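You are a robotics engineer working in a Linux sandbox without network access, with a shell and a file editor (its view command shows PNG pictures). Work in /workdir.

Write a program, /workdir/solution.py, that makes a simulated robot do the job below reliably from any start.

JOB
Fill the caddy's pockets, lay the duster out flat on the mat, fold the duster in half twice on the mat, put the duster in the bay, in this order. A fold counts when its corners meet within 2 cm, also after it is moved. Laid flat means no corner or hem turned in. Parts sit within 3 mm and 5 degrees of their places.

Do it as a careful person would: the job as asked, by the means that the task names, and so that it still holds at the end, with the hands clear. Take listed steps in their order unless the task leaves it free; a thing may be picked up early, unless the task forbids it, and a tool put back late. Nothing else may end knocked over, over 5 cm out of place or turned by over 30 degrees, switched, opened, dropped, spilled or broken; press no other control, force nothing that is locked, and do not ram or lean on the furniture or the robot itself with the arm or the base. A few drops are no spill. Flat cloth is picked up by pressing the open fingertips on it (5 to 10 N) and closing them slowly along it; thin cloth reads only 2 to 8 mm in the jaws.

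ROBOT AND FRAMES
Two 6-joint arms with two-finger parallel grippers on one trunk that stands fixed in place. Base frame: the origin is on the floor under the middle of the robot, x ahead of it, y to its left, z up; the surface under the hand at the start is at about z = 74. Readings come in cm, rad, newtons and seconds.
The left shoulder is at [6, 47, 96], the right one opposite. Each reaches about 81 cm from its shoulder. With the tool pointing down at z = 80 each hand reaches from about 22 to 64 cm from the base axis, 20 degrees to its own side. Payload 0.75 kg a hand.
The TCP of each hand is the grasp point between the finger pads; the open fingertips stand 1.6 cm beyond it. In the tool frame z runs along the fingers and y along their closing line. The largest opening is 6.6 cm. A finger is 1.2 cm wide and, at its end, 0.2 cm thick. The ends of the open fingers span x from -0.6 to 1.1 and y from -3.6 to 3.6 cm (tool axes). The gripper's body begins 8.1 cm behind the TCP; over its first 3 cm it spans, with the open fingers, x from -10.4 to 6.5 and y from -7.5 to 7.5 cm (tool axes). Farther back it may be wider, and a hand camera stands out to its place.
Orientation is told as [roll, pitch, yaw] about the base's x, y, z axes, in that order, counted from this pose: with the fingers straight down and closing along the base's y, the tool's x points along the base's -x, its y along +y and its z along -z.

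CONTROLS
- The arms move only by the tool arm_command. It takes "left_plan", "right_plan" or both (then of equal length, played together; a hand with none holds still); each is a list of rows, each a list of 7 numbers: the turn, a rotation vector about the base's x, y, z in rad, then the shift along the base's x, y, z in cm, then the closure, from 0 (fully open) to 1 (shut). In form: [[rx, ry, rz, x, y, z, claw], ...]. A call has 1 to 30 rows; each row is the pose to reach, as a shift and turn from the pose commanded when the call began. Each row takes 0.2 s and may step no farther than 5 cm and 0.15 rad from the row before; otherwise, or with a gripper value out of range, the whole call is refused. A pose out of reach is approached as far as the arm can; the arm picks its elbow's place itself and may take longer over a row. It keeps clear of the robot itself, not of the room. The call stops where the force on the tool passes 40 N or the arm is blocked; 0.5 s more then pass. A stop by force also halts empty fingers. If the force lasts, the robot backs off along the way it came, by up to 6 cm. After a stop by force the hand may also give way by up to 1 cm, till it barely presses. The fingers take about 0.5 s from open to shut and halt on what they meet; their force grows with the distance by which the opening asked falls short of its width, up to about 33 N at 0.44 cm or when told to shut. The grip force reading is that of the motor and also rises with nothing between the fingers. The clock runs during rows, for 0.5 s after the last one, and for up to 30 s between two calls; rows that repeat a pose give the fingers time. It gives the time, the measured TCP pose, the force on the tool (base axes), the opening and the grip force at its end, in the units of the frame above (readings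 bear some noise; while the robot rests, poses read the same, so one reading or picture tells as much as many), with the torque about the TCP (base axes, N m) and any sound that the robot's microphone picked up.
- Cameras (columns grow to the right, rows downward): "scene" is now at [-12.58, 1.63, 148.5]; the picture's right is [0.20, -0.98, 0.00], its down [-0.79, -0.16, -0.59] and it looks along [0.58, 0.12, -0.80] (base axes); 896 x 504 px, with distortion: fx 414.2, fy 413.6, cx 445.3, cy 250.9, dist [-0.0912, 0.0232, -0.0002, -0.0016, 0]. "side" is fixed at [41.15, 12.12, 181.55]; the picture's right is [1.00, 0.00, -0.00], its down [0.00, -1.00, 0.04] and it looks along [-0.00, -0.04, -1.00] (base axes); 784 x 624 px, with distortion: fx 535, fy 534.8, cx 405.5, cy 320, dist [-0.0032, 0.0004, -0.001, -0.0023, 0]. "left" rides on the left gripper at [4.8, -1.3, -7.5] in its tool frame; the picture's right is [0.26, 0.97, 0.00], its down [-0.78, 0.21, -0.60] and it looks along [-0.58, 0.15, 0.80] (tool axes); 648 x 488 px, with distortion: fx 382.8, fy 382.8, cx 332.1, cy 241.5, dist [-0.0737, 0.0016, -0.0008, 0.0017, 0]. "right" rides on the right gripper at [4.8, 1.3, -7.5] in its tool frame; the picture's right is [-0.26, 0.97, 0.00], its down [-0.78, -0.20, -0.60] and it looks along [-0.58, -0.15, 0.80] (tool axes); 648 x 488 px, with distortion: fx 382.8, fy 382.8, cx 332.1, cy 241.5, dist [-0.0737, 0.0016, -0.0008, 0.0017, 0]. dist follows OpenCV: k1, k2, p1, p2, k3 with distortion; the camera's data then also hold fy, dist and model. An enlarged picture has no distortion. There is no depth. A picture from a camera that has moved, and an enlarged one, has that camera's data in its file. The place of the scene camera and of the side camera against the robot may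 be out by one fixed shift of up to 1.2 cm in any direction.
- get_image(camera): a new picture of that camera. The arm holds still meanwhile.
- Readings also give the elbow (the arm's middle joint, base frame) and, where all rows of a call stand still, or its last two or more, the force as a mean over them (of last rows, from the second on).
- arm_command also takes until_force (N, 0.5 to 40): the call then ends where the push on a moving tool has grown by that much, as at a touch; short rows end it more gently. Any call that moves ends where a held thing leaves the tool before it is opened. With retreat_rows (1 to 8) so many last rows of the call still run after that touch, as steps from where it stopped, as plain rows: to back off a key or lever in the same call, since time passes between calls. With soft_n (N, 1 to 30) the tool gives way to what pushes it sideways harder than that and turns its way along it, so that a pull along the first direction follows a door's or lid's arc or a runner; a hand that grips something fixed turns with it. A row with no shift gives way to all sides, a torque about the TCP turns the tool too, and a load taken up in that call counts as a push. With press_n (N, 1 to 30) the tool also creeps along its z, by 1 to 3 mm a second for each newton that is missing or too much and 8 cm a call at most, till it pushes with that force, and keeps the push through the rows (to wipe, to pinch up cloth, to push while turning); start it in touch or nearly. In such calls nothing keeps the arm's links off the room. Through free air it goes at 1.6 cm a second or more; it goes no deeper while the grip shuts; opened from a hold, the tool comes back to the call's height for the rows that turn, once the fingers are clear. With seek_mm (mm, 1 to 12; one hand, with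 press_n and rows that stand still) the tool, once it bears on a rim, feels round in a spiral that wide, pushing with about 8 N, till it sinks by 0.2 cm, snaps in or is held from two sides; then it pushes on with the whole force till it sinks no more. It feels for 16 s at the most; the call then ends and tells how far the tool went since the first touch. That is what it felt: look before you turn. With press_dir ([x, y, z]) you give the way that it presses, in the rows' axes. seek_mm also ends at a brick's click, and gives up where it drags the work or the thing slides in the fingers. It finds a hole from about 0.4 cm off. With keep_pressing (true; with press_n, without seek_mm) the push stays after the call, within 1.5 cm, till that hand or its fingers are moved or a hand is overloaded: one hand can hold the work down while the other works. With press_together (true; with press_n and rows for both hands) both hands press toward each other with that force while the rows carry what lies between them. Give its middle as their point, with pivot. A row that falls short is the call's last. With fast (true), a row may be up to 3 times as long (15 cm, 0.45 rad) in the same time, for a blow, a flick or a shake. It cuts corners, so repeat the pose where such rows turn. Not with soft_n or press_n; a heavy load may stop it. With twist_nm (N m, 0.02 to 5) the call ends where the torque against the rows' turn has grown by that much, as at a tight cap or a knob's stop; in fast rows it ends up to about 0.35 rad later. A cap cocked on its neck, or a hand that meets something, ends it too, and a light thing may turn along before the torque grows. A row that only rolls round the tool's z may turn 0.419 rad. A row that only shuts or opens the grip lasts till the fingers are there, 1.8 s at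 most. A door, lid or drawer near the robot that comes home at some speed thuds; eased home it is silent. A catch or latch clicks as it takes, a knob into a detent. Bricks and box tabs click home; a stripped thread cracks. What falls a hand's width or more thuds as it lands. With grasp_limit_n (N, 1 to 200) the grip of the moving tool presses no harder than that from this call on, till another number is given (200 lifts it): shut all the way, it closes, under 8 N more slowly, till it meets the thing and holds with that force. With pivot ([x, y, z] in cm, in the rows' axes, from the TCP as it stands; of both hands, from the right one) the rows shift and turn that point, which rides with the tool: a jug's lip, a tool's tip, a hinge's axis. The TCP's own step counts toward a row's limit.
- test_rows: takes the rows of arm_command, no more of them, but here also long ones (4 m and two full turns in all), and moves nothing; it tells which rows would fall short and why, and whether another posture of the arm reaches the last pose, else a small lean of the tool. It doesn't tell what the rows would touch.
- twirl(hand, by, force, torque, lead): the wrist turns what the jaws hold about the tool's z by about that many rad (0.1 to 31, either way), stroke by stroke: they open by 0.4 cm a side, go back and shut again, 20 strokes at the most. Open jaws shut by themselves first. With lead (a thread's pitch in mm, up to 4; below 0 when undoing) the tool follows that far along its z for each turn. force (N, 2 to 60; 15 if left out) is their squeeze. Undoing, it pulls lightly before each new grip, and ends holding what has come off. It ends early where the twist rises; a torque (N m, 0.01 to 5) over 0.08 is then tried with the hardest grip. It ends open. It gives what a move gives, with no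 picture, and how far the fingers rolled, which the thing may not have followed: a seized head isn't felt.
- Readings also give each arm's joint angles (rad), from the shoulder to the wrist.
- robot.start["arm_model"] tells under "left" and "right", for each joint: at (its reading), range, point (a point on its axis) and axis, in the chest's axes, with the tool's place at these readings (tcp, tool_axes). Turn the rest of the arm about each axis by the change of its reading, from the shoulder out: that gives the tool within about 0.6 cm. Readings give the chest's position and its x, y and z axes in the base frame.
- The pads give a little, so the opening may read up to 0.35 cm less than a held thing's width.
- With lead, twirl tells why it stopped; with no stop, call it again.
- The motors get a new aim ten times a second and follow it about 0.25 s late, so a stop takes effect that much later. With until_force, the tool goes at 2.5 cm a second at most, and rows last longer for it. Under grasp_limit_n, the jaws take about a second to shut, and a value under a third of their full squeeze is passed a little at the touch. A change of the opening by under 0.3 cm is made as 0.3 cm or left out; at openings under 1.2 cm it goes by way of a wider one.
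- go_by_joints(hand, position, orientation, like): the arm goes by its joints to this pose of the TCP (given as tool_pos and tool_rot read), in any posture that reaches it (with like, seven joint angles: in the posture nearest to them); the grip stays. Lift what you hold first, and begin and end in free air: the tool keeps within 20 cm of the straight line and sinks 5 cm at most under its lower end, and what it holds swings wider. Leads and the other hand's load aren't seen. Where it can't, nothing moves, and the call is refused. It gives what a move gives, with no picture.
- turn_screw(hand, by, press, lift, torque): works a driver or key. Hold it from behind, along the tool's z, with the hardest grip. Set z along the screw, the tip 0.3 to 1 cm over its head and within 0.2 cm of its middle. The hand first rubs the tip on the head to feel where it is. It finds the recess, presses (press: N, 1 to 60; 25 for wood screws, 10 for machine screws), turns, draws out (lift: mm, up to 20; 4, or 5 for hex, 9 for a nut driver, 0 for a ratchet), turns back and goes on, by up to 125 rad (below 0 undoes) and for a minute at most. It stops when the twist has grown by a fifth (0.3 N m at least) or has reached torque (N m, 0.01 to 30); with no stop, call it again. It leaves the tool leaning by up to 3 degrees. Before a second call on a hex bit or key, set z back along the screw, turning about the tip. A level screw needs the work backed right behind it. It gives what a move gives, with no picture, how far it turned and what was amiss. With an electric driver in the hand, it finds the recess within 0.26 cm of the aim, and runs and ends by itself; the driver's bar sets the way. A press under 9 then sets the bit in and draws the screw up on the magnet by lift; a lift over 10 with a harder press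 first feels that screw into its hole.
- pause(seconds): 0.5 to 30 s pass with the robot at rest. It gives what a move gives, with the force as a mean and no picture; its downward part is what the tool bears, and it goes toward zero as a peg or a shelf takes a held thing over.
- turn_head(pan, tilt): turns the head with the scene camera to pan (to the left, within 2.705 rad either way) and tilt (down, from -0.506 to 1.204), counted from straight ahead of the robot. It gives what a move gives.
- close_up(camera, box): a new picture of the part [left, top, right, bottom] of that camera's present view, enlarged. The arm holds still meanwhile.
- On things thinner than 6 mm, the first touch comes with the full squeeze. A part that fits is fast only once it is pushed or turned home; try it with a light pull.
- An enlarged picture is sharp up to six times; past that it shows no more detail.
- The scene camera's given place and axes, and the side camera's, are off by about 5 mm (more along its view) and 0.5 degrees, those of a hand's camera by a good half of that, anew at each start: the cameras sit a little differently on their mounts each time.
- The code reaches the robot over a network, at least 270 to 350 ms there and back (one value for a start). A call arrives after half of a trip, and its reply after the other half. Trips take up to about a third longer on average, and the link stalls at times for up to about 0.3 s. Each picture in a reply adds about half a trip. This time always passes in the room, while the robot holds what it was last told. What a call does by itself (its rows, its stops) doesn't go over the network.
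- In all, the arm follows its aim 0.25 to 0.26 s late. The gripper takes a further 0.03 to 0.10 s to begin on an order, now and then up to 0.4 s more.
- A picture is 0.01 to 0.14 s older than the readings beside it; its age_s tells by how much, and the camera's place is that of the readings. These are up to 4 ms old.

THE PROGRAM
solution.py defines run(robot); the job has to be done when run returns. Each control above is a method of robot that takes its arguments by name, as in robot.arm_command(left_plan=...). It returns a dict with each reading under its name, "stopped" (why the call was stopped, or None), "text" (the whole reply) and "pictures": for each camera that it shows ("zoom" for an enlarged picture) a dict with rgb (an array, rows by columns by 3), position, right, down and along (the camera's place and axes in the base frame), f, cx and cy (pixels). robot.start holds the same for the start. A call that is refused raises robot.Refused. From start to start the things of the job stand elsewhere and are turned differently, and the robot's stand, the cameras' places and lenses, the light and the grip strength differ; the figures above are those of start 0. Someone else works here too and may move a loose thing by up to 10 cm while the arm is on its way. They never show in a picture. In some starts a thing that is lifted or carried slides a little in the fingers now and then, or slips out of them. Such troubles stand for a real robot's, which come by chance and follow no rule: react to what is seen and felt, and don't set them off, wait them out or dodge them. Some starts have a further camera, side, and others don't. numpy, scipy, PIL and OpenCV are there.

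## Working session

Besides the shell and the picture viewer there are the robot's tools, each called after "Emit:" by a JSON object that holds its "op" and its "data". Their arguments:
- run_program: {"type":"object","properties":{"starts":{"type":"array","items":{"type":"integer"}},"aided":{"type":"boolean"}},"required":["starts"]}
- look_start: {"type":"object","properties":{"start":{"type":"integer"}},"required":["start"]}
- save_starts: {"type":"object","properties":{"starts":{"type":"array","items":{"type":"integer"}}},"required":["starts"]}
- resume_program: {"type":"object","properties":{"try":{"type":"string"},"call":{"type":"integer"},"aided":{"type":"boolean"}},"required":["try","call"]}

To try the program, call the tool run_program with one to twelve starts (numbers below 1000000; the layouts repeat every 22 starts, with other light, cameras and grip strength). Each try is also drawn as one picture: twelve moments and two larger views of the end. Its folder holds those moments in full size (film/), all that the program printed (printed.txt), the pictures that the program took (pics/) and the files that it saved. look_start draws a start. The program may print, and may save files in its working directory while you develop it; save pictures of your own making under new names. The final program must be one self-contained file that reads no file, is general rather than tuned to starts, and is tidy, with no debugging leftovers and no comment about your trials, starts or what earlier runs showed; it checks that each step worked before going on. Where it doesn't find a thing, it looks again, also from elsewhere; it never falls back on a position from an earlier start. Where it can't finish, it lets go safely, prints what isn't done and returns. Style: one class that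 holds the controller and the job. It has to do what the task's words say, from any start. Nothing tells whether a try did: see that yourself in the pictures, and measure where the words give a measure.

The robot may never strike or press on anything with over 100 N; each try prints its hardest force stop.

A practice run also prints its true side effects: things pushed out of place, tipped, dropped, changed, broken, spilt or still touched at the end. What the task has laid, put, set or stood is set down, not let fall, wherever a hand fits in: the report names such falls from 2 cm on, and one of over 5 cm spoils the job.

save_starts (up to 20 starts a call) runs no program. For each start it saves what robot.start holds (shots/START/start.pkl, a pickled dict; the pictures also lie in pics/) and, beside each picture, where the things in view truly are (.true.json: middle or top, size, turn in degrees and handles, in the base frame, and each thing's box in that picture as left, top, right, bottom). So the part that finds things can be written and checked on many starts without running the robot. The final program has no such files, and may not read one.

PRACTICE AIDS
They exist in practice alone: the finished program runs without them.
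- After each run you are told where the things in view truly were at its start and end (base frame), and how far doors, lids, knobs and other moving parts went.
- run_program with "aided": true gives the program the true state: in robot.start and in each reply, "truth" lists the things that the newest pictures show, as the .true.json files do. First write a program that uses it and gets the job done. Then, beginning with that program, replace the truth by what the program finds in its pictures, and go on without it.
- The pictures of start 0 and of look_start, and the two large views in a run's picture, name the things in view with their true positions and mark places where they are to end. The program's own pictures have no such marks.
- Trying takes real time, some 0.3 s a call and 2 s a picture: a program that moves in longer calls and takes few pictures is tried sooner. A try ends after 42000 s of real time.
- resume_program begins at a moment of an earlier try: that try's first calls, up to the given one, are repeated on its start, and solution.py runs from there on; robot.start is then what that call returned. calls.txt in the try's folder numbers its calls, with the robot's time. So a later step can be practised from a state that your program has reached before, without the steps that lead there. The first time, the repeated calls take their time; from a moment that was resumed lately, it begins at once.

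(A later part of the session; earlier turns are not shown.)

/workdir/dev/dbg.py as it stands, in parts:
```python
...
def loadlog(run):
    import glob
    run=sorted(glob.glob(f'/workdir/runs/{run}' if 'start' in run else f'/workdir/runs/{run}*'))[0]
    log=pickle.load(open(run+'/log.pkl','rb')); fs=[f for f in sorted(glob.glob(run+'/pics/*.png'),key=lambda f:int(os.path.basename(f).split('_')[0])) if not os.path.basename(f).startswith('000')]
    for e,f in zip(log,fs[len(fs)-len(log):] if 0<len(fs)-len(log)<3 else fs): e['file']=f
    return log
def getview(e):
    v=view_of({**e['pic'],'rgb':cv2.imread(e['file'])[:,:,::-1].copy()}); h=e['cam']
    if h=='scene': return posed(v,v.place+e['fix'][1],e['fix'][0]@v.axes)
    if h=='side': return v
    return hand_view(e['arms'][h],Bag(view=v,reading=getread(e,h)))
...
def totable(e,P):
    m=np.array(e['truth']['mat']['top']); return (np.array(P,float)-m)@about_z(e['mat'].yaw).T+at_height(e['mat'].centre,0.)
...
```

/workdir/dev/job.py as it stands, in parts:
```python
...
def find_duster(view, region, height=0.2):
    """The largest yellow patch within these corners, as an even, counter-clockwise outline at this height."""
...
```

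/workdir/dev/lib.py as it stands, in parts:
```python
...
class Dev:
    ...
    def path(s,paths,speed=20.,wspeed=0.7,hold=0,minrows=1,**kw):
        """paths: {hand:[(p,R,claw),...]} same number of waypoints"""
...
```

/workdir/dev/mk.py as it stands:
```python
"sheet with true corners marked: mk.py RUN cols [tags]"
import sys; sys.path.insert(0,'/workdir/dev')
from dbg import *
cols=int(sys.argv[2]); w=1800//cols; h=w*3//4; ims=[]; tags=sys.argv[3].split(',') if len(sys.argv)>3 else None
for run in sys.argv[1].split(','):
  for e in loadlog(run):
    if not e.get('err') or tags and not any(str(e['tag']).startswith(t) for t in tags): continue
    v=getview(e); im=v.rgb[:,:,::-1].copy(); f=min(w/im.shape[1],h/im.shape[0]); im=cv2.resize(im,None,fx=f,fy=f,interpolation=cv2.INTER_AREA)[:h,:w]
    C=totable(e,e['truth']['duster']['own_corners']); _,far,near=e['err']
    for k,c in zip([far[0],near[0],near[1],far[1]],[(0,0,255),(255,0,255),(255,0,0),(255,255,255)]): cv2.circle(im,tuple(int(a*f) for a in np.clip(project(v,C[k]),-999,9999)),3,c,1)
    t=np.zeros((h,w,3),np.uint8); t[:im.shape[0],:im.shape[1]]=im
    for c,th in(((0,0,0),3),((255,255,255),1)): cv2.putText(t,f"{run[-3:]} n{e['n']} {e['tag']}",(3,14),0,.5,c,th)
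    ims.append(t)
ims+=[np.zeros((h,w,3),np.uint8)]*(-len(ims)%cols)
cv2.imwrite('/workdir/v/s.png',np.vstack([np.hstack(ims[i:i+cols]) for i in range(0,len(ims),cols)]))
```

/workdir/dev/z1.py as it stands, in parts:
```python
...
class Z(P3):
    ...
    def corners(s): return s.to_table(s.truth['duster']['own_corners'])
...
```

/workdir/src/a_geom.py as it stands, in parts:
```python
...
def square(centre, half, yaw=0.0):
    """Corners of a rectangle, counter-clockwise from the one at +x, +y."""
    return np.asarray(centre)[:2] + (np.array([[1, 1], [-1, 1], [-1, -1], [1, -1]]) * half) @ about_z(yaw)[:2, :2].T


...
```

Emit:
{"op": "resume_program", "data": {"try": "053_start9", "call": 243, "aided": true}}

```text
start 9: the program ran to its end; ended at 621 s after 63 calls; force stops 0; side effects: none; picture: runs/066_start9/film.png
truly, at the start (base frame, cm): lens cleaner bottle middle [56.5, -36.7, 78.8], turned 165.0 degrees; pocket line tester middle [27.2, -33.4, 77.4], turned 69.0 degrees; pocket torch middle [35.5, -31.1, 77.8], turned 45.0 degrees; fuse case middle [42.3, -34.2, 75.8], turned 6.0 degrees; spare lock relay middle [41.6, -25.8, 75.9], turned 62.0 degrees; spare push switch middle [48.1, -28.5, 75.8], turned -164.0 degrees; small screw pot middle [50.2, -36.2, 76.0], turned -158.0 degrees; duster middle [39.4, 13.9, 75.5], its own corners [[44.1, 20.2, 74.1], [40.2, 14.9, 74.1], [29.0, 5.1, 74.1], [29.5, 14.5, 74.1]], 28% lying open; mat top [39.6, -6.0, 74.0], turned -90.0 degrees; bay top [45.6, -52.5, 74.4], turned -90.0 degrees; service caddy middle [38.8, -52.5, 75.2], turned -90.0 degrees; leaflet middle [74.3, -35.7, 87.3], turned -87.0 degrees
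truly, at the end (base frame, cm): lens cleaner bottle middle [32.6, -45.7, 79.2], turned 164.0 degrees; pocket line tester middle [32.7, -52.5, 77.8], turned 89.0 degrees; pocket torch middle [32.6, -59.4, 78.2], turned 43.0 degrees; fuse case middle [26.0, -45.1, 76.2], turned -90.0 degrees; spare lock relay middle [26.0, -50.4, 76.3], turned 90.0 degrees; spare push switch middle [26.1, -54.9, 76.2], turned 46.0 degrees; small screw pot middle [26.0, -59.9, 76.4], turned 171.0 degrees; duster middle [40.0, -15.1, 74.5], its own corners [[44.5, -6.3, 74.4], [44.2, -6.4, 74.2], [45.3, -7.5, 74.1], [43.8, -6.2, 74.5]], 27% lying open; mat top [39.6, -6.0, 74.0], turned -90.0 degrees; bay top [45.7, -52.5, 74.4], turned -90.0 degrees; service caddy middle [38.8, -52.5, 75.2], turned -90.0 degrees
```

```bash
cd /workdir; grep -a "ERR\|hang len\|spans\|Trace\|Error" runs/066_start9/log.txt | cut -c1-200; python3 dev/mk.py 066 4
```

```text
[8|p2|t528|r107] ERR seed max 28.7 top 3.2 | inL [-0.3 -0.1 -0.1] | inR [ -2.6  -28.59  -0.1 ] | outR [ -2.4  -28.09   0.1 ]
[8|p2|t528|r107]    spans upper/lower [28.19 28.58] o 0.23 F [0.0, -0.6, -2.4] z 0.94
[10|p3|t531|r125] ERR seeded max 28.0 top 4.0 | inL [-0.3 -0.1 -0.1] | inR [ -1.9  -27.89  -0.1 ] | outR [ -1.69 -27.29   0.1 ]
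[10|p3|t531|r125]    spans upper/lower [27.35 27.84] o 2.04 F [0.2, -0.2, -3.2] z 5.18
[15|p4|t540|r159] ERR nip shut max 22.0 top 4.7 | inL [-0.3 -0.1 -0.1] | inR [ -1.28 -22.    -0.1 ] | outR [ -0.77 -20.5    0.8 ]
[15|p4|t540|r159]    spans upper/lower [20.53 21.92] o 0.29 F [2.1, 2.3, 6.9] z -0.00
[17|p5|t542|r172] ERR nip up max 21.5 top 5.6 | inL [-0.3  0.  -0.1] | inR [ -1.17 -21.5   -0.1 ] | outR [ -0.57 -19.9    0.2 ]
[17|p5|t542|r172]    spans upper/lower [19.91 21.51] o 0.29 F [1.7, 1.8, -2.8] z 0.95
[19|p6|t546|r191] ERR phi-.4 hang max 4.9 top 20.3 | inL [ 0.09 -2.6  -0.3 ] | inR [-0.41 -3.7  -1.  ] | outR [ 0.68 -4.8  -0.2 ]
[19|p6|t546|r191]    hang length 11.6
[25|p7|t554|r236] ERR phi-.4 down max 1.8 top 4.5 | inL [ 0.1 -0.3 -0.1] | inR [-0.3 -0.1 -0.2] | outR [ 0.79 -1.5  -0.2 ]
[32|p8|t566|r309] ERR shallow-.4 down max 1.7 top 4.7 | inL [ 0.3 -0.2  0. ] | inR [ 0.1 -0.1 -0.1] | outR [ 1.  -1.4 -0.2]
[39|p9|t578|r381] ERR phi-.7 down max 1.8 top 5.4 | inL [ 0.1 -0.3 -0.6] | inR [-0.7 -0.5 -0.3] | outR [ 0.8 -1.3 -0.8]
[46|p10|t590|r482] ERR phi-.2 down max 1.9 top 4.4 | inL [ 0.3 -0.1 -0.1] | inR [ 0.2 -0.2 -0.2] | outR [ 1.09 -1.5  -0.2 ]
[53|p11|t602|r560] ERR phi-.4 lean-.25 down max 2.1 top 4.5 | inL [ 0.5 -0.  -0.2] | inR [ 0.5 -0.1 -0.3] | outR [ 1.7  -1.21 -0.3 ]
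[60|p12|t614|r637] ERR phi-.4 down max 2.0 top 4.6 | inL [ 0.6 -0.1 -0.1] | inR [ 0.4 -0.3 -0.2] | outR [ 1.5  -1.31 -0.3 ]
[63|p13|t620|r652] ERR free max 2.0 top 2.0 | inL [ 0.7 -0.1 -0.1] | inR [ 0.4 -0.2 -0.3] | outR [ 1.5  -1.31 -0.4 ]
```

View /workdir/v/s.png

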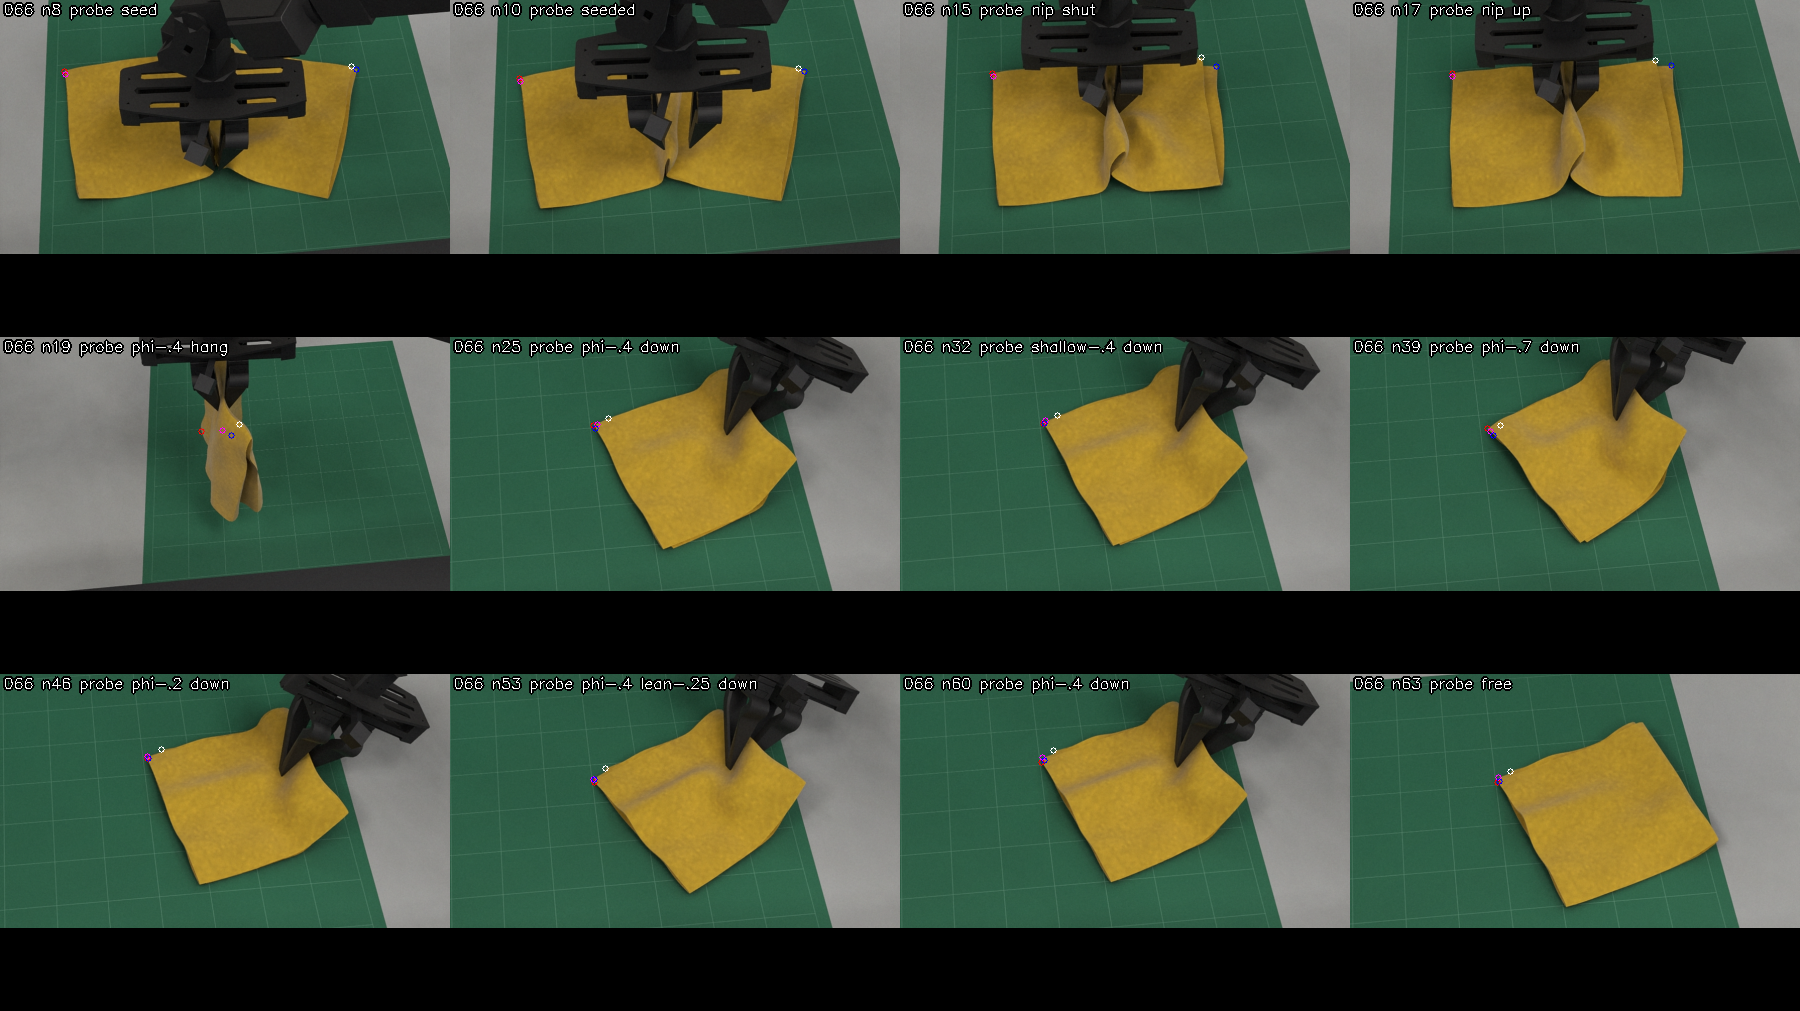

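```bash
cd /workdir; for n in 0 1 3 5 6 7 8 9 10 13 14 16; do echo "== $n"; grep -a "LOOK\|PASS\|FOLD1\|ERR fold1\|MISSED" runs/052_start$n/log.txt | awk '/PASS/{p=$NF; next} /FOLD1/{print "   FOLD1"; next} /MISSED/{m="M"; next} {print p m, $0; p="-"; m=""}' | sed 's/|p[0-9]*|/|/; s/|r[0-9]*//; s/LOOK //; s/  */ /g; s/ \[[0-9., ]*\]$//' | cut -c1-150 | head -14; done
```

```text
== 0
 [144|t321] 0.29 at [ 4.42 17.57] [ 7.95 29.69 14.39 17.9 ] -15 [0.06 1.33 1.57 0.25] 5.37 0.64 true 0.27 top 5.7
trailM [165|t366] 0.31 at [ 0.53 11.67] [11.86 29.49 12.47 18.93] -12 [1.28 2.08 0.64 1.82] 5.21 0.60 true 0.31 top 4.9
trail [178|t404] 0.33 at [-8.44 -2.82] [10.53 25.29 12.25 25.66] -9 [0.85 1.74 0.91 0.52] 2.64 0.08 true 0.33 top 4.5
rough [211|t486] 0.46 at [ 3.06 -10.68] [28.71 29.28 20.04 6.18] -43 [0.27 0.81 0.78 0.96] 4.35 0.81 true 0.45 top 3.6
rough [229|t530] 0.80 at [ -6.89 -13.64] [29.3 26.25 29.62 23.51] 2 [0.14 1.18 6.27 2. ] 4.27 0.06 true 0.81 top 2.1
rough [248|t573] 0.84 at [ -7.1 -14.67] [30.1 30.83 26.21 21.94] 2 [1.34 1.35 1.46 3.87] 4.33 0.28 true 0.84 top 3.3
turn [266|t612] 0.30 at [ -1.37 -24.37] [10.2 24.81 38.73 11.04] 9 [0.77 2.48 9.14 0.15] 4.07 0.88 true 0.31 top 5.0
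trail [285|t660] 0.42 at [-6.64 -6.54] [10.99 28.92 19.38 25.74] -5 [0.77 0.45 2.66 7.41] 4.30 0.71 true 0.39 top 4.6
rough [305|t711] 0.48 at [ 4.46 -6.39] [10.23 38.06 18.88 31.73] -2 [1.66 1.16 8.52 1.49] 4.44 0.57 true 0.46 top 3.3
roughM [326|t768] 0.48 at [ 4.05 -5.85] [11.08 36.67 20.52 32.46] -1 [2.9 1.42 9.87 1.43] 5.28 0.58 true 0.45 top 3.1
rough [348|t814] 0.59 at [ 3.16 -7.59] [27.24 19.08 14.46 40.9 ] 8 [5.99 0.66 3.24 3.25] 4.91 0.75 true 0.55 top 2.5
rough [374|t868] 0.95 at [ -7.84 -15.02] [28.04 28.84 29.71 28.72] -2 [3.96 0.13 0.53 0.54] 2.79 0.06 true 0.93 top 1.8
turn [392|t908] 0.85 at [ 0.03 -15.48] [26.97 29.57 22.83 29.55] 6 [0.82 1.04 0.47 0.57] 1.00 0.14 true 0.83 top 1.8
hem [415|t960] 0.95 at [-4.21 -3.85] [29.42 29.26 28.51 28.88] -2 [0.52 0.12 0.57 5.03] 3.61 0.06 true 0.93 top 1.4
== 1
 [125|t272] 0.26 at [-2.31 27.58] [15.28 30.29 9.61 14.87] 2 [1.71 4.62 0.56 0.29] 5.67 0.82 true 0.24 top 5.3
trail [138|t307] 0.43 at [-12.71 -0.76] [15.03 23.56 14.98 29.02] -23 [2.13 1.79 0.23 2.77] 2.30 0.23 true 0.44 top 2.9
rough [163|t362] 0.53 at [ 2.17 -7.08] [27.44 35.21 39.27 2.61] 38 [0.31 0.9 5.49 1.24] 3.36 1.00 true 0.49 top 3.0
rough [182|t402] 0.72 at [ -8.94 -15.98] [30.91 27.86 20.99 21.39] -13 [0.43 1.62 0.55 0.77] 2.02 0.33 true 0.72 top 3.6
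rough [200|t443] 0.99 at [ -8.53 -12.56] [29.87 29.17 28.7 29.32] 10 [0.57 1.59 0.09 0.22] 1.17 0.06 true 0.98 top 1.0
bend [207|t462] 0.99 at [ -8.53 -12.55] [29.86 29.15 28.71 29.33] 10 [0.58 1.57 0.11 0.23] 1.16 0.06 true 0.98 top 1.0
hem [235|t521] 0.92 at [-5.01 -1.17] [25.82 26.77 30.59 31.37] 9 [2.02 1.6 1.11 0.3 ] 1.42 0.37 true 0.91 top 2.1
rough [261|t578] 0.90 at [ -1.97 -13.17] [25.44 29.71 29.6 29.13] -9 [2.01 1.15 3.46 0.66] 2.48 0.24 true 0.89 top 2.1
turn [278|t616] 0.66 at [ 2.15 -16.3 ] [24.54 21.93 20.32 28.52] 9 [0.01 0.27 0.18 0.91] 1.63 0.24 true 0.62 top 2.4
trail [292|t656] 0.43 at [-9.01 -5.26] [17.13 40.6 12.46 28.68] 5 [1.42 4.72 2.85 3.61] 2.33 0.79 true 0.43 top 4.2
rough [323|t720] 0.47 at [-15.15 -3.21] [23.97 46.01 24.74 6.22] -3 [1.69 5.67 2.78 1.86] 5.10 0.82 true 0.47 top 3.6
rough [340|t765] 0.48 at [ -0.39 -11.06] [ 6.73 19.67 44.97 28.69] -45 [3.31 0.33 0.37 5.94] 4.04 0.86 true 0.52 top 2.4
rough [358|t806] 0.79 at [-10.56 -13.12] [26.68 29.24 23.07 27.24] 4 [1.41 1.44 0.98 1.27] 1.65 0.23 true 0.75 top 3.6
turn [375|t844] 0.77 at [ 2.2 -11.16] [24.59 29.51 21.57 28.74] -7 [2.72 1.1 2.88 0.79] 2.29 0.10 true 0.76 top 2.5
== 3
 [146|t307] 0.28 at [ 4.86 23.03] [14.98 30.71 11.8 13.01] -13 [0.37 4.11 0.32 0.25] 5.03 0.71 true 0.24 top 5.9
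trail [159|t348] 0.36 at [-12.26 -3.43] [ 8.64 21.1 19.32 38.23] 14 [1.5 0.67 1.07 6.36] 2.89 0.73 true 0.36 top 3.0
roughM [179|t396] 0.35 at [-11.54 -5.19] [ 8.82 20.35 17.38 34.56] 18 [0.95 1.07 0.87 4.62] 2.89 0.65 true 0.35 top 3.3
rough [197|t443] 0.43 at [-1.02 -9.01] [ 7.66 17.42 30.1 26.23] -37 [0.16 0.18 1.09 0.91] 6.47 0.74 true 0.44 top 5.3
roughM [217|t490] 0.42 at [-2.04 -7.97] [13.17 18.32 27.96 20.37] -29 [0.06 0.63 1.11 0.88] 3.58 0.54 true 0.44 top 5.1
rough [236|t536] 0.77 at [ -9.22 -14.33] [29.96 23.12 24.19 26.2 ] -6 [1.78 0.09 0.16 1.55] 2.41 0.27 true 0.77 top 3.3
rough [254|t576] 0.96 at [ -7.43 -14.46] [28.77 29.09 29.32 28.99] 2 [2.81 0.41 0.71 0.9 ] 1.99 0.08 true 0.94 top 1.5
bend [268|t612] 1.00 at [ -5.81 -12.88] [29.55 29.2 29.57 29.69] 1 [3.07 0.22 0.51 0.58] 2.13 0.02 true 0.98 top 1.1
turn [284|t649] 0.84 at [ -0.31 -14.37] [24.97 29.58 23.87 29.6 ] -2 [1.04 0.63 0.08 0.21] 0.66 0.02 true 0.83 top 1.6
hem [301|t687] 1.01 at [-3.73 -2.59] [29.71 29.76 29.32 29.39] -3 [0.53 0.9 0.14 0.28] 0.66 0.04 true 1.0 top 1.1
hem [325|t740] 1.00 at [-4.35 -1.59] [29.39 29.39 29.73 29.38] -2 [0.35 0.81 0.79 0.39] 0.91 0.03 true 0.99 top 1.1
turn [343|t782] 0.85 at [ -0.8 -11.87] [22.66 29.75 27.1 29.58] -9 [0.4 0.53 0.22 1.27] 1.20 0.15 true 0.83 top 2.0
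hem [361|t822] 0.94 at [-5.48 -0.29] [27.67 28.27 29.37 29.13] -6 [0.21 0.04 1.17 0.99] 1.62 0.11 true 0.93 top 1.6
hem [380|t867] 0.43 at [ -1.39 -13.6 ] [32.65 16.31 29.89 19.72] 24 [0.57 3.91 2.55 9.01] 4.25 0.84 true 0.44 top 4.1
== 5
 [146|t310] 0.23 at [ 5.54 22.44] [13.7 27.91 8.57 13.43] -16 [0.79 3.38 0.03 0.1 ] 5.70 0.73 true 0.22 top 6.3
trail [160|t346] 0.40 at [-10.44 -4.57] [16.92 28.61 10.35 28.97] 0 [0.75 4.86 0.96 1.46] 3.53 0.48 true 0.42 top 3.4
rough [183|t396] 0.99 at [ -2.36 -13.06] [29.12 29.58 29.09 29.41] -7 [0.86 0.55 0.45 0.52] 0.88 0.02 true 0.99 top 1.8
hem [201|t435] 1.02 at [-3.6 -3.2] [29.48 29.61 29.8 29.7 ] 0 [0.73 0.31 0.4 0.44] 0.45 0.01 true 1.0 top 0.9
 FOLD1
- [216|t470] 0.49 at [-9.68 -2.91] [14.31 29.66 13.88 29.61] -3 [0.94 0.06 0.04 0.53] 0.71 0.02 true 0.5 top 2.1
- [216|t470] ERR fold1 [-0.7 0.4 -0.1] [-1.4 -0.49 0. ] top 2.1
- [236|t522] 0.25 at [-9.62 -2.18] [13.29 14.97 15.51 14.9 ] 3 [0.5 0.49 1.17 0.35] 1.00 0.20 true 0.26 top 2.7
- [237|t522] 0.25 at [-9.62 -2.18] [13.3 14.97 15.49 14.9 ] 3 [0.5 0.49 1.16 0.35] 1.01 0.19 true 0.26 top 2.7
- [253|t556] 0.25 at [-8.93 -7.32] [13.33 14.55 15.56 15.31] 0 [0.81 0.45 1.08 0.13] 1.08 0.23 true 0.27 top 2.8
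- [278|t607] 0.31 at [ 4.73 -48.72] [20.2 11.46 16.46 17.84] 4 [2.19 0.21 1.63 0.12] 2.92 0.31 true 0.27 top 3.1
trail [292|t657] 0.32 at [ -8.68 -23.19] [18.98 19.44 7.88 21.49] -38 [2. 0.24 0.31 0.51] 3.60 0.59 true 0.32 top 3.5
rough [310|t704] 0.40 at [-10.16 -15.57] [21.62 25.18 10.2 25.13] -17 [1.9 0.48 4.82 0.25] 3.31 0.79 true 0.39 top 3.4
rough [331|t758] 0.30 at [-12.4 -13.87] [21.2 10.11 14.06 21.34] -53 [1.61 0.09 0.66 3.57] 3.81 0.86 true 0.29 top 5.1
== 6
 [143|t294] 0.27 at [ 8.15 25.04] [12.89 30.2 10.54 15.73] -13 [1.72 3.07 0.93 0.83] 4.33 0.68 true 0.24 top 6.4
trail [157|t336] 0.33 at [-4.25 1.71] [ 9.86 29.16 13.65 29.42] 29 [1.78 1.39 4.58 2.77] 3.26 0.41 true 0.33 top 4.2
rough [176|t379] 0.67 at [ 2.6 -3.74] [14.87 30.1 24.89 29.69] -19 [1.35 0.74 0.28 0.23] 3.50 0.44 true 0.64 top 2.3
rough [196|t421] 0.98 at [ -1.44 -11.17] [29.55 29.06 28.4 29.48] -12 [0.24 0.83 1.41 0.36] 1.70 0.07 true 0.97 top 2.0
bend [208|t450] 1.00 at [ -3.53 -12.99] [29.07 29.67 29.47 29.34] -10 [0.28 0.66 1.66 0.28] 1.67 0.01 true 0.99 top 2.0
hem [230|t498] 1.01 at [-3.23 -1.91] [29.01 29.72 30.06 29.1 ] -1 [0.06 0.54 0.31 0.53] 1.17 0.06 true 0.99 top 1.7
hem [253|t548] 1.00 at [-3.11 -2.14] [28.77 29.13 29.9 29.42] -3 [0.13 0.07 0.21 0.64] 0.95 0.05 true 1.0 top 1.7
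 FOLD1
- [267|t583] 0.49 at [-5.96 -2.49] [13.75 29.9 14.28 29.64] 0 [0.07 0.26 0.09 0.83] 0.67 0.06 true 0.5 top 1.9
- [267|t583] ERR fold1 [-0. 0.5 -1.5] [-1.1 -0. 0. ] top 1.9
- [284|t633] 0.43 at [-7.6 -2.69] [14.19 24.95 14.81 26.54] 0 [0.28 0.03 0.29 1.43] 1.86 0.07 true 0.45 top 3.8
- [285|t633] 0.43 at [-7.6 -2.69] [14.2 24.93 14.81 26.56] 0 [0.28 0.04 0.29 1.44] 1.86 0.07 true 0.45 top 3.8
rough [302|t673] 0.95 at [ 0.44 -9.42] [28.54 29.34 28.57 27.94] 8 [0.32 0.87 0.43 0.39] 1.01 0.08 true 0.94 top 1.4
hem [318|t709] 0.94 at [-2.39 -2.49] [27.57 28.04 29.27 29.23] -2 [0.3 0.1 0.81 1.02] 1.87 0.13 true 0.92 top 1.9
== 7
 [211|t424] 0.25 at [ 5.31 18.26] [ 8.24 28.79 13.77 15.88] -14 [1.55 0.88 2. 0.1 ] 3.30 0.74 true 0.22 top 6.4
trailM [230|t459] 0.25 at [ 5.33 21.15] [ 5.12 28.93 13.94 20.05] -2 [0.05 0.55 2.91 0.11] 2.90 0.67 true 0.24 top 5.1
trailM [251|t513] 0.26 at [ 5.64 23.26] [ 5.18 29.44 14.24 19.75] 8 [0.22 0.48 3.58 0.02] 2.79 0.65 true 0.24 top 5.1
trail [264|t552] 0.34 at [-11.46 3.59] [10.4 17.15 17.78 34.94] 26 [0.48 1.53 0.6 3.16] 3.44 0.72 true 0.35 top 3.2
rough [295|t649] 0.34 at [ 4.45 -8.59] [ 8.95 12.48 28.72 42.78] -2 [1.22 2. 0.94 9.24] 5.01 0.92 true 0.34 top 3.6
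rough [325|t712] 0.99 at [-9.54 -5.29] [28.98 29.27 29.97 29.52] 10 [0.78 1.59 2.38 0.46] 1.84 0.03 true 0.96 top 2.3
bend [337|t740] 0.97 at [-10.46 -6.63] [27. 29.6 31.14 29.16] 12 [0.83 1.4 1.68 0.46] 1.32 0.15 true 0.94 top 0.8
hem [360|t790] 0.84 at [-7.06 0.87] [20.09 29.4 31.9 30.92] 14 [2.01 1.17 2.11 0.61] 1.38 0.56 true 0.85 top 1.8
rough [379|t832] 0.97 at [-4.3 -8.65] [29.8 29.22 28.34 28.14] 0 [0.13 1.2 0.21 0.11] 1.02 0.08 true 0.96 top 1.2
turn [401|t878] 0.83 at [ 0.3 -8. ] [21.83 29.7 27.67 29.35] -2 [0.25 0.1 0.59 2.79] 2.30 0.21 true 0.79 top 2.4
hem [419|t917] 0.98 at [-3.28 -2.2 ] [28.31 29.52 29.76 29.16] 4 [0.1 0.85 0.34 0.21] 1.56 0.06 true 0.97 top 1.7
hem [436|t955] 1.01 at [-3.66 -2.01] [29.68 29.72 29.43 28.96] 3 [0.14 0.78 0.21 0.14] 0.53 0.03 true 0.99 top 0.8
turn [455|t1007] 0.84 at [-0.44 -7.53] [22.87 29.61 26.35 29.15] 3 [0.08 0.2 0.34 1.69] 2.03 0.13 true 0.8 top 2.5
hem [477|t1053] 0.98 at [-3.86 -2.48] [28.31 29.04 29.4 29.33] -5 [0.69 0.2 0.71 0.22] 1.10 0.03 true 0.96 top 2.3
== 8
 [134|t276] 0.23 at [ 4.69 18.31] [ 8.71 31.82 18.01 10.87] -28 [0.16 2.24 3.82 1. ] 3.53 0.88 true 0.21 top 6.8
trail [148|t320] 0.31 at [-8.3 3.12] [ 9.38 27.92 11.57 27.92] 3 [0.1 2.59 2.1 3.93] 2.88 0.34 true 0.33 top 3.9
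rough [173|t379] 0.38 at [ 8.54 -6.85] [21.96 14.96 12.35 41.46] 5 [3.19 1.22 0.45 3.87] 3.54 0.87 true 0.35 top 3.7
roughM [194|t448] 0.39 at [ 7.47 -7.02] [23.44 16.56 11.59 42.99] 7 [6.06 0.19 0.53 2.54] 2.90 0.84 true 0.36 top 3.3
rough [214|t494] 0.80 at [-4.57 -6.34] [23.65 29.15 22.64 29.6 ] 7 [0.59 0.85 0.7 0.52] 1.07 0.03 true 0.81 top 3.2
hem [233|t535] 0.89 at [-6.45 -4.98] [31.95 29.84 22.45 30.06] -17 [0.38 2.59 2.64 1.07] 2.74 0.39 true 0.89 top 2.4
rough [252|t577] 0.84 at [ 1.45 -9.86] [23.76 29.53 25.81 28.41] -2 [0.11 0.22 0.43 0.77] 1.12 0.07 true 0.85 top 1.9
hem [273|t623] 0.87 at [-5.39 -2. ] [22.66 29.63 28.34 29.6 ] 2 [0.11 1.38 0.68 0.46] 2.21 0.19 true 0.87 top 1.8
hem [290|t661] 0.70 at [-6.28 -0.52] [20.48 28.03 22.05 29.59] 4 [0.99 0.35 0.06 1.76] 1.56 0.10 true 0.69 top 3.6
trail [304|t698] 0.54 at [-7.63 0.53] [24.07 24.48 16. 23.33] -33 [0.05 1.43 0.11 0.56] 1.03 0.34 true 0.56 top 2.8
rough [321|t748] 0.82 at [-1.37 -9.36] [29.48 23.55 29.48 24.06] 1 [0.09 0.29 0.59 0.66] 0.45 0.02 true 0.82 top 2.0
rough [341|t792] 0.98 at [ -4.22 -10.51] [28.09 29.25 29.48 29.73] -2 [0.3 0.23 0.6 0.47] 0.54 0.04 true 0.97 top 1.3
hem [359|t832] 0.98 at [-3.47 -2.28] [28.69 28.54 28.91 29.87] 1 [0.18 0.12 0.26 0.62] 0.60 0.06 true 0.96 top 1.1
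 FOLD1
== 9
 [143|t267] 0.30 at [-0.94 19.42] [24.43 11.59 21.13 15.29] 39 [3.32 2.71 1.87 0.37] 3.99 0.54 true 0.28 top 4.8
trail [157|t305] 0.48 at [ 2.19 13.38] [15.79 39.88 23.79 16.71] -10 [2.52 0.63 7.52 1.58] 3.34 0.75 true 0.51 top 4.0
rough [177|t361] 0.73 at [7.04 6.94] [26.33 27.29 23.57 22.57] 1 [1.36 1.6 0.82 0.12] 3.20 0.15 true 0.72 top 3.7
rough [193|t396] 0.99 at [1.76 6.49] [29.18 29.76 29.03 29.07] -2 [0.39 0.32 1.02 0.19] 0.89 0.04 true 0.98 top 1.2
hem [210|t432] 0.99 at [0.06 4.35] [28.95 29.78 28.59 29.28] -2 [0.26 0.56 0.72 0.08] 0.80 0.02 true 1.0 top 1.2
hem [227|t468] 1.01 at [1.58 0.83] [29.75 29.67 28.96 29.46] 0 [0.33 0.55 0.09 0.06] 0.40 0.03 true 1.0 top 0.7
 FOLD1
- [242|t502] 0.49 at [-1.79 2. ] [14.67 29.9 13.8 29.25] 1 [0.2 0.29 0.12 0.19] 0.54 0.06 true 0.51 top 2.0
- [242|t502] ERR fold1 [-1.9 -0.19 0. ] [-1.5 -0.19 0. ] top 2.0
- [257|t541] 0.44 at [-3.57 1.89] [15.02 24.2 14.89 26.87] 4 [1.13 0.09 0.06 1.41] 2.26 0.13 true 0.45 top 4.1
- [258|t541] 0.44 at [-3.57 1.89] [14.97 24.2 14.94 26.87] 4 [1.12 0.12 0.07 1.44] 2.25 0.13 true 0.45 top 4.1
rough [275|t586] 0.62 at [8.69 5.68] [23.77 25.5 17.27 31.78] -3 [1.64 3.58 3.99 1.2 ] 5.50 0.27 true 0.63 top 3.1
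rough [300|t639] 0.94 at [7.14 6.86] [27.45 29.73 27.38 29.32] -3 [1.04 0.11 0.82 0.07] 1.43 0.09 true 0.94 top 2.0
hem [318|t677] 0.96 at [0.72 3.18] [26.95 29.6 29.19 29.46] 1 [0.88 0.37 0.62 0.05] 1.34 0.11 true 0.96 top 1.7
== 10
 [119|t248] 0.23 at [-5.67 20.22] [ 8.4 29.03 12.96 14.62] -31 [1.48 1.23 1.9 0.2 ] 5.01 0.74 true 0.24 top 6.4
trail [133|t290] 0.39 at [-3.82 21.31] [15.65 32.9 15.78 32.36] 4 [2.34 4.69 0.27 4.52] 2.15 0.68 true 0.38 top 3.4
rough [153|t338] 0.49 at [-8.93 10.32] [20.64 21.24 15.41 27.13] -30 [0.28 1.35 0.15 2.2 ] 5.72 0.73 true 0.51 top 2.7
rough [169|t378] 0.78 at [ 1.33 10.92] [29.06 20.36 28.81 27.06] -1 [0.99 0.84 3.14 0.69] 2.28 0.16 true 0.79 top 2.1
rough [188|t420] 0.77 at [-4.93 13.02] [24.87 28.94 21.48 29.58] -1 [0.73 1.03 0.3 3.01] 2.07 0.12 true 0.77 top 1.7
turn [206|t460] 0.98 at [ 4.84 10.21] [29.04 29.7 28.45 29.17] 8 [0.38 0.74 2.21 0.99] 1.49 0.03 true 0.97 top 2.2
bend [218|t486] 0.99 at [3.88 8.92] [29.39 30.26 29.07 28.51] 8 [0.44 0.63 1.15 0.45] 0.72 0.07 true 1.0 top 1.1
turn [243|t539] 0.80 at [6.71 7.08] [24.51 29.39 22.42 29.23] 1 [0.05 0.72 0.18 2.35] 1.67 0.06 true 0.77 top 2.0
hem [259|t577] 0.99 at [-1.2 2.4] [29.59 29.49 29.15 29.24] 2 [0.6 1.74 0.12 0.43] 1.43 0.04 true 0.98 top 1.3
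bend [272|t606] 0.99 at [-3.66 4.37] [29.5 29.08 29.51 29.45] 3 [0.6 1.17 0.14 0.57] 0.96 0.01 true 0.99 top 1.3
hem [289|t647] 1.01 at [-1.58 3.01] [29.74 29.38 29.07 29.62] 2 [0.35 0.27 0.18 0.52] 0.64 0.02 true 1.0 top 0.8
 FOLD1
- [304|t683] 0.48 at [-5.23 2.36] [14.01 29.87 13.86 29.52] 1 [0.45 0.07 0.09 0.56] 0.55 0.03 true 0.49 top 1.9
- [304|t683] ERR fold1 [-1.1 0. -0.1] [-0.9 -0.5 0.1] top 1.9
== 13
 [131|t250] 0.24 at [ 6.72 26.02] [13.41 27.97 8.62 15.95] -10 [1.99 3.17 0.14 0.12] 4.58 0.72 true 0.24 top 5.4
trail [145|t290] 0.28 at [-6.62 24.17] [12.24 26.2 12.18 19.07] -9 [0.1 2.59 4.02 1.07] 2.79 0.62 true 0.3 top 3.7
rough [172|t368] 0.59 at [6.47 8.91] [24.81 30.84 11.62 31.21] 33 [1.71 0.24 1.93 0.28] 4.09 0.70 true 0.59 top 4.6
rough [192|t410] 1.00 at [-2.08 10.18] [29.44 29.73 29.53 28.51] 1 [0.27 0.13 0.39 0.12] 0.49 0.07 true 0.98 top 0.9
hem [210|t448] 0.98 at [-1.82 -0.09] [29.49 29.5 28.86 28.87] 6 [0.4 2.88 0.3 0.35] 1.97 0.05 true 0.97 top 0.9
hem [233|t496] 0.98 at [-2.91 4.76] [29.15 29.52 29.36 28.95] 9 [0.36 2.81 0.1 0.41] 1.93 0.04 true 0.98 top 0.8
turn [259|t549] 0.79 at [ 6.42 15.01] [20. 29.42 25.64 29.9 ] -8 [0.23 0.4 0.54 0.25] 1.26 0.19 true 0.76 top 1.8
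hem [282|t603] 0.99 at [-2.25 1.54] [29.32 29.55 29.17 29.47] -3 [2.1 0.23 0.42 0.22] 1.46 0.02 true 0.98 top 2.0
bend [295|t632] 1.01 at [-1.58 2.39] [29.55 29.48 29.35 29.58] -2 [1.39 0.13 0.37 0.16] 0.93 0.01 true 1.0 top 1.4
turn [312|t668] 0.85 at [ 4.83 11.63] [24.55 29.34 25.65 29.73] -2 [0.52 2.12 0.06 1.7 ] 1.57 0.04 true 0.82 top 1.8
hem [329|t707] 0.99 at [-1.72 3.82] [30. 28.74 29.56 29.63] 3 [0.79 2.72 0.13 0.15] 2.52 0.06 true 0.99 top 1.6
bend [337|t725] 0.99 at [-3.26 4.79] [29.69 28.56 29.59 29.98] 5 [0.69 2.41 0.16 0.27] 2.48 0.05 true 0.99 top 1.3
hem [352|t764] 0.99 at [-1.67 4. ] [29.05 29.3 29.9 29.34] 8 [0.4 2.28 0.58 0.31] 1.79 0.05 true 0.98 top 2.0
rough [371|t803] 0.99 at [0.6 9.97] [29.2 29.51 29.29 29.37] 6 [0.46 2.05 0.55 0.37] 1.48 0.04 true 0.98 top 1.6
== 14
 [133|t283] 0.21 at [ 5.1 20.57] [ 9.37 27.79 6.62 20.06] -10 [1.47 2.29 0.48 0.91] 3.76 0.59 true 0.2 top 4.8
trail [146|t320] 0.34 at [-3.38 6.07] [13.52 27.39 9.29 27.15] -17 [3.15 2.35 0.3 0.48] 2.06 0.10 true 0.34 top 3.6
rough [163|t366] 0.45 at [-6.91 -3.3 ] [18.23 29.44 10.45 26.99] -17 [0.36 3.59 0.2 1.44] 2.08 0.29 true 0.45 top 3.5
rough [189|t427] 0.48 at [12.93 -5.73] [44.54 25.77 33.37 3.44] -46 [10.82 2.19 0.56 7.4 ] 4.75 1.00 true 0.45 top 3.2
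rough [215|t483] 0.64 at [-1.12 -2.46] [15.3 27.42 28.2 24.94] 16 [2.41 0.58 0.16 0.39] 1.94 0.39 true 0.65 top 3.1
rough [240|t543] 0.92 at [-0.47 -2.9 ] [28.85 29.26 29.81 25.03] -1 [1.23 0.07 0.29 0.2 ] 1.09 0.17 true 0.91 top 3.4
turn [258|t584] 0.81 at [ 8.02 -5.15] [24.12 29.75 24.4 28.3 ] 2 [0.26 2.66 0.6 0.36] 2.02 0.07 true 0.78 top 2.1
hem [282|t640] 0.99 at [-0.87 -0.35] [28.72 29.9 29.37 29.19] 4 [0.19 1.37 0.27 0.69] 0.98 0.04 true 0.98 top 1.4
bend [289|t658] 0.99 at [-0.87 -0.35] [28.73 29.9 29.37 29.19] 4 [0.21 1.37 0.29 0.7 ] 1.01 0.04 true 0.98 top 1.4
hem [312|t707] 0.95 at [-0.27 -0.2 ] [26.5 29.07 30.09 30.06] 8 [0.46 1.31 0.74 0.71] 1.36 0.18 true 0.95 top 1.9
turn [330|t744] 0.83 at [ 7.9 -3.72] [24.23 29.13 24.31 29.59] 6 [1.38 0.12 0.63 0.97] 1.08 0.01 true 0.81 top 1.9
hem [347|t781] 0.99 at [ 0.41 -1.33] [29.23 29.57 28.8 29.44] -2 [1.02 0.28 0.27 0.31] 0.65 0.03 true 0.97 top 1.6
 FOLD1
- [366|t836] 0.53 at [-2.7 -2.59] [16.96 30.59 14.33 29.36] -4 [1.33 1.2 0.86 0.1 ] 0.92 0.10 true 0.53 top 1.9
== 16
 [166|t334] 0.25 at [ 4. 23.] [ 8.47 30.08 14.72 14.38] -23 [0.56 1.66 2.31 1. ] 4.14 0.75 true 0.24 top 6.2
trail [184|t376] 0.31 at [-2.18 19.51] [15.78 21.7 9.3 26.34] -19 [4.12 2.31 0.02 0.97] 2.58 0.48 true 0.33 top 3.4
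rough [210|t449] 0.71 at [5.8 0.72] [28.53 24.96 27.12 19.96] 17 [0.34 0.99 0.8 2.14] 1.53 0.20 true 0.71 top 2.5
rough [226|t493] 0.71 at [3.1 4.89] [24.02 25.73 29.02 20.73] -9 [0.21 0.36 1.32 0.97] 2.96 0.23 true 0.7 top 2.0
rough [243|t541] 0.77 at [4.37 5.66] [29.57 24.92 29.09 20.42] 3 [0.35 1.01 0.5 1.01] 1.54 0.14 true 0.76 top 2.8
rough [261|t581] 0.95 at [0.61 4.1 ] [29.24 26.84 29.46 30.12] -6 [0.96 1.2 1.17 0.9 ] 1.16 0.09 true 0.94 top 2.3
hem [279|t643] 0.96 at [2.37 3.52] [26.84 29.18 29.59 29.98] -1 [0.4 1.23 0.96 0.77] 1.17 0.09 true 0.96 top 1.9
hem [296|t680] 0.99 at [0.64 2.35] [28.99 28.83 29.57 29.66] -3 [0.58 1.57 0.1 0.77] 1.08 0.03 true 0.98 top 1.6
bend [304|t699] 1.00 at [0.6 2.4] [29.12 29.17 29.51 29.56] -3 [0.46 0.45 0.14 0.8 ] 0.61 0.03 true 0.99 top 1.0
 FOLD1
- [318|t733] 0.48 at [-1.04 0.94] [14.09 29.1 13.98 30.17] -3 [0.31 0.28 0.5 0.81] 0.56 0.07 true 0.5 top 2.8
- [318|t733] ERR fold1 [-1.2 -0.02 -0.1 ] [-1.1 0.18 0. ] top 2.8
- [333|t774] 0.42 at [-3.58 0.79] [14.25 25.48 13.12 29.83] 13 [2.05 0.22 0.2 2.68] 3.00 0.27 true 0.45 top 3.7
- [334|t774] 0.42 at [-3.58 0.79] [14.25 25.48 13.14 29.82] 13 [2.06 0.2 0.2 2.66] 2.98 0.26 true 0.45 top 3.7
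```

```bash
cd /workdir; cat > /tmp/b1.py <<'E'
import sys; sys.path.insert(0,'/workdir/dev')
from dbg import *
for run in ('063','066'):
  for e in loadlog(run):
    if str(e['tag']).split()[-1] in ('free','bay'):
        v=getview(e); C=totable(e,e['truth']['duster']['own_corners']); c=C.mean(0)[:2]-7
        d=find_duster(v,square(c,14),.8 if 'bay' in e['tag'] else .4); b=e['truth'].get('bay'); 
        print(run,e['tag'],d.shape.corners.round(1).tolist(),np.degrees(d.shape.yaw),d.shape.sides,b and totable(e,b['top']),e['mat'].centre)
E
python3 /tmp/b1.py; sed -n 1,140p src/a_geom.py
```

```text
063 probe f2 free [[41.4, -2.0], [26.4, -5.3], [29.9, -19.9], [44.4, -17.2]] 12.179178747031166 [15.35 15.01 14.68 15.5 ] [ 45.61 -52.52  74.4 ] [39.68 -6.  ]
063 probe bay [[50.8, -44.9], [39.2, -45.9], [31.2, -61.5], [51.0, -61.2]] 1.1965918216116624 [11.7  17.48 19.75 16.26] [ 45.61 -52.52  74.4 ] [39.68 -6.  ]
066 probe free [[44.8, -6.0], [30.3, -10.7], [35.1, -25.0], [49.4, -20.9]] 17.826605630641325 [15.24 15.08 14.95 15.56] [ 45.61 -52.52  74.4 ] [39.68 -6.  ]
"""Fill the service caddy, then lay the duster flat, fold it twice and stow it in the bay.

Lengths are in cm and angles in rad. All places are told in a table frame: the base frame as the
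scene camera sees it once that camera has been levelled on the cutting mat. Each arm is calibrated
into the same frame from its hand camera's pictures of the mat.
"""
from collections import Counter
from functools import lru_cache, partial
from itertools import chain, permutations, product
from operator import attrgetter, itemgetter
from types import SimpleNamespace as Bag

import cv2
import numpy as np
from scipy import ndimage
from scipy.optimize import least_squares
from scipy.spatial.distance import cdist
from scipy.spatial.transform import Rotation

LEFT, RIGHT = "left", "right"
SIDE = {LEFT: 1.0, RIGHT: -1.0}
UP = np.array([0.0, 0.0, 1.0])
TABLE = 74.0
DOWNWARD = np.diag([-1.0, 1.0, -1.0])
FULL_GAP = 6.59
TIP = np.array([0.3, 0.0, 1.65])
HAND_CAMERA = np.array([4.8, 0.0, -7.5])
ROW_TIME = 0.2
MAT_HALF, MAT_CELL = 18.5, 37.0 / 8.5


# ---------------------------------------------------------------- geometry

def turn(vector):
    return cv2.Rodrigues(np.asarray(vector, float))[0]


def turn_of(matrix):
    return Rotation.from_matrix(matrix).as_rotvec()


def about_y(angle):
    c, s = np.cos(angle), np.sin(angle)
    return np.array([[c, 0, s], [0, 1, 0], [-s, 0, c]])


def about_z(angle):
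    c, s = np.cos(angle), np.sin(angle)
    return np.array([[c, -s, 0], [s, c, 0], [0, 0, 1]])


def wrap(angle, period=2 * np.pi):
    return (angle + period / 2) % period - period / 2


def norm(vectors):
    return np.linalg.norm(vectors, axis=-1)


def unit(vectors):
    vectors = np.asarray(vectors, float)
    return vectors / np.maximum(norm(vectors), 1e-9)[..., None]


def heading(vector):
    return float(np.arctan2(vector[1], vector[0]))


def toward(angle):
    return np.array([np.cos(angle), np.sin(angle)])


def across(vectors):
    """The plane vectors turned a quarter to the left."""
    vectors = np.asarray(vectors, float)
    return np.stack([-vectors[..., 1], vectors[..., 0]], -1)


def at_height(points, height):
    """The plane points raised to this height over the table."""
    points = np.asarray(points, float)[..., :2]
    return np.concatenate([points, np.broadcast_to(TABLE + height, points.shape[:-1])[..., None]], -1)


def square(centre, half, yaw=0.0):
    """Corners of a rectangle, counter-clockwise from the one at +x, +y."""
    return np.asarray(centre)[:2] + (np.array([[1, 1], [-1, 1], [-1, -1], [1, -1]]) * half) @ about_z(yaw)[:2, :2].T


def level(vector):
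    return np.r_[vector[:2], 0.0]


def tool_axes(yaw, lean=0.0, roll=0.0):
    """A tool that faces yaw and closes across it, with its fingers leaning forward and rolled to the left."""
    return about_z(yaw) @ turn([roll, 0, 0]) @ about_y(np.pi - lean)


# ---------------------------------------------------------------- kinematics

def arm_shape(model, chest, side):
    """Link lengths of an arm, with room for the errors that the calibration finds."""
    point, tcp = np.array(model["point"]), np.array(model["tcp"])
    upper = point[3] - point[1]
    slope = np.arctan2(upper[:2] @ toward(-side * model["at"][0]), upper[2])
    return Bag(side=side, shoulder=point[1] + chest, upper=norm(upper), crank=slope - model["at"][1],
               fore=norm(point[5] - point[3]), hand=norm(tcp - point[5]),
               limits=np.delete(np.array(model["range"]), 2, 0), errors=np.zeros(15))


def forward(arm, q):
    swing, elbow = about_z(-arm.side * q[0]), q[1] + q[2]
    axes = swing @ about_y(elbow) @ about_z(-arm.side * q[3]) @ about_y(q[4]) @ about_z(-arm.side * q[5])
    wrist = (arm.upper * about_y(q[1] + arm.crank) + arm.fore * about_y(elbow))[:, 2]
    return arm.shoulder + swing @ wrist + arm.hand * axes[:, 2], axes


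def inverse(arm, place, axes, spare=1e-3):
    """Joint angles with the elbow up and the wrist bent down; a stretched arm if out of reach."""
    wrist = place - arm.hand * axes[:, 2] - arm.shoulder
    span = min(norm(wrist), arm.upper + arm.fore - spare)
    slope = np.arctan2(norm(wrist[:2]), wrist[2])
    up = np.arccos(np.clip((arm.upper ** 2 + span ** 2 - arm.fore ** 2) / (2 * arm.upper * span), -1, 1))
    down = np.arccos(np.clip((arm.fore ** 2 + span ** 2 - arm.upper ** 2) / (2 * arm.fore * span), -1, 1))
    rest = (about_z(heading(wrist)) @ about_y(slope + down)).T @ axes
    return np.array([-arm.side * heading(wrist), slope - up - arm.crank, up + down + arm.crank,
                     -arm.side * np.arctan2(rest[1, 2], rest[0, 2]), np.arccos(np.clip(rest[2, 2], -1, 1)),
                     -arm.side * np.arctan2(rest[2, 1], -rest[2, 0])])


def true_pose(arm, place, axes, errors=None):
    """Where the tool really is when the motors read this pose."""
    errors = arm.errors if errors is None else errors
    place, axes = forward(arm, inverse(arm, place, axes) + errors[:6])
    return place + errors[6:9], axes


def motor_pose(arm, place, axes):
    """What the motors must read for the tool to be really at this pose, or as near as the arm reaches."""
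    q = inverse(arm, place - arm.errors[6:9], axes, 0.9) - arm.errors[:6]
```

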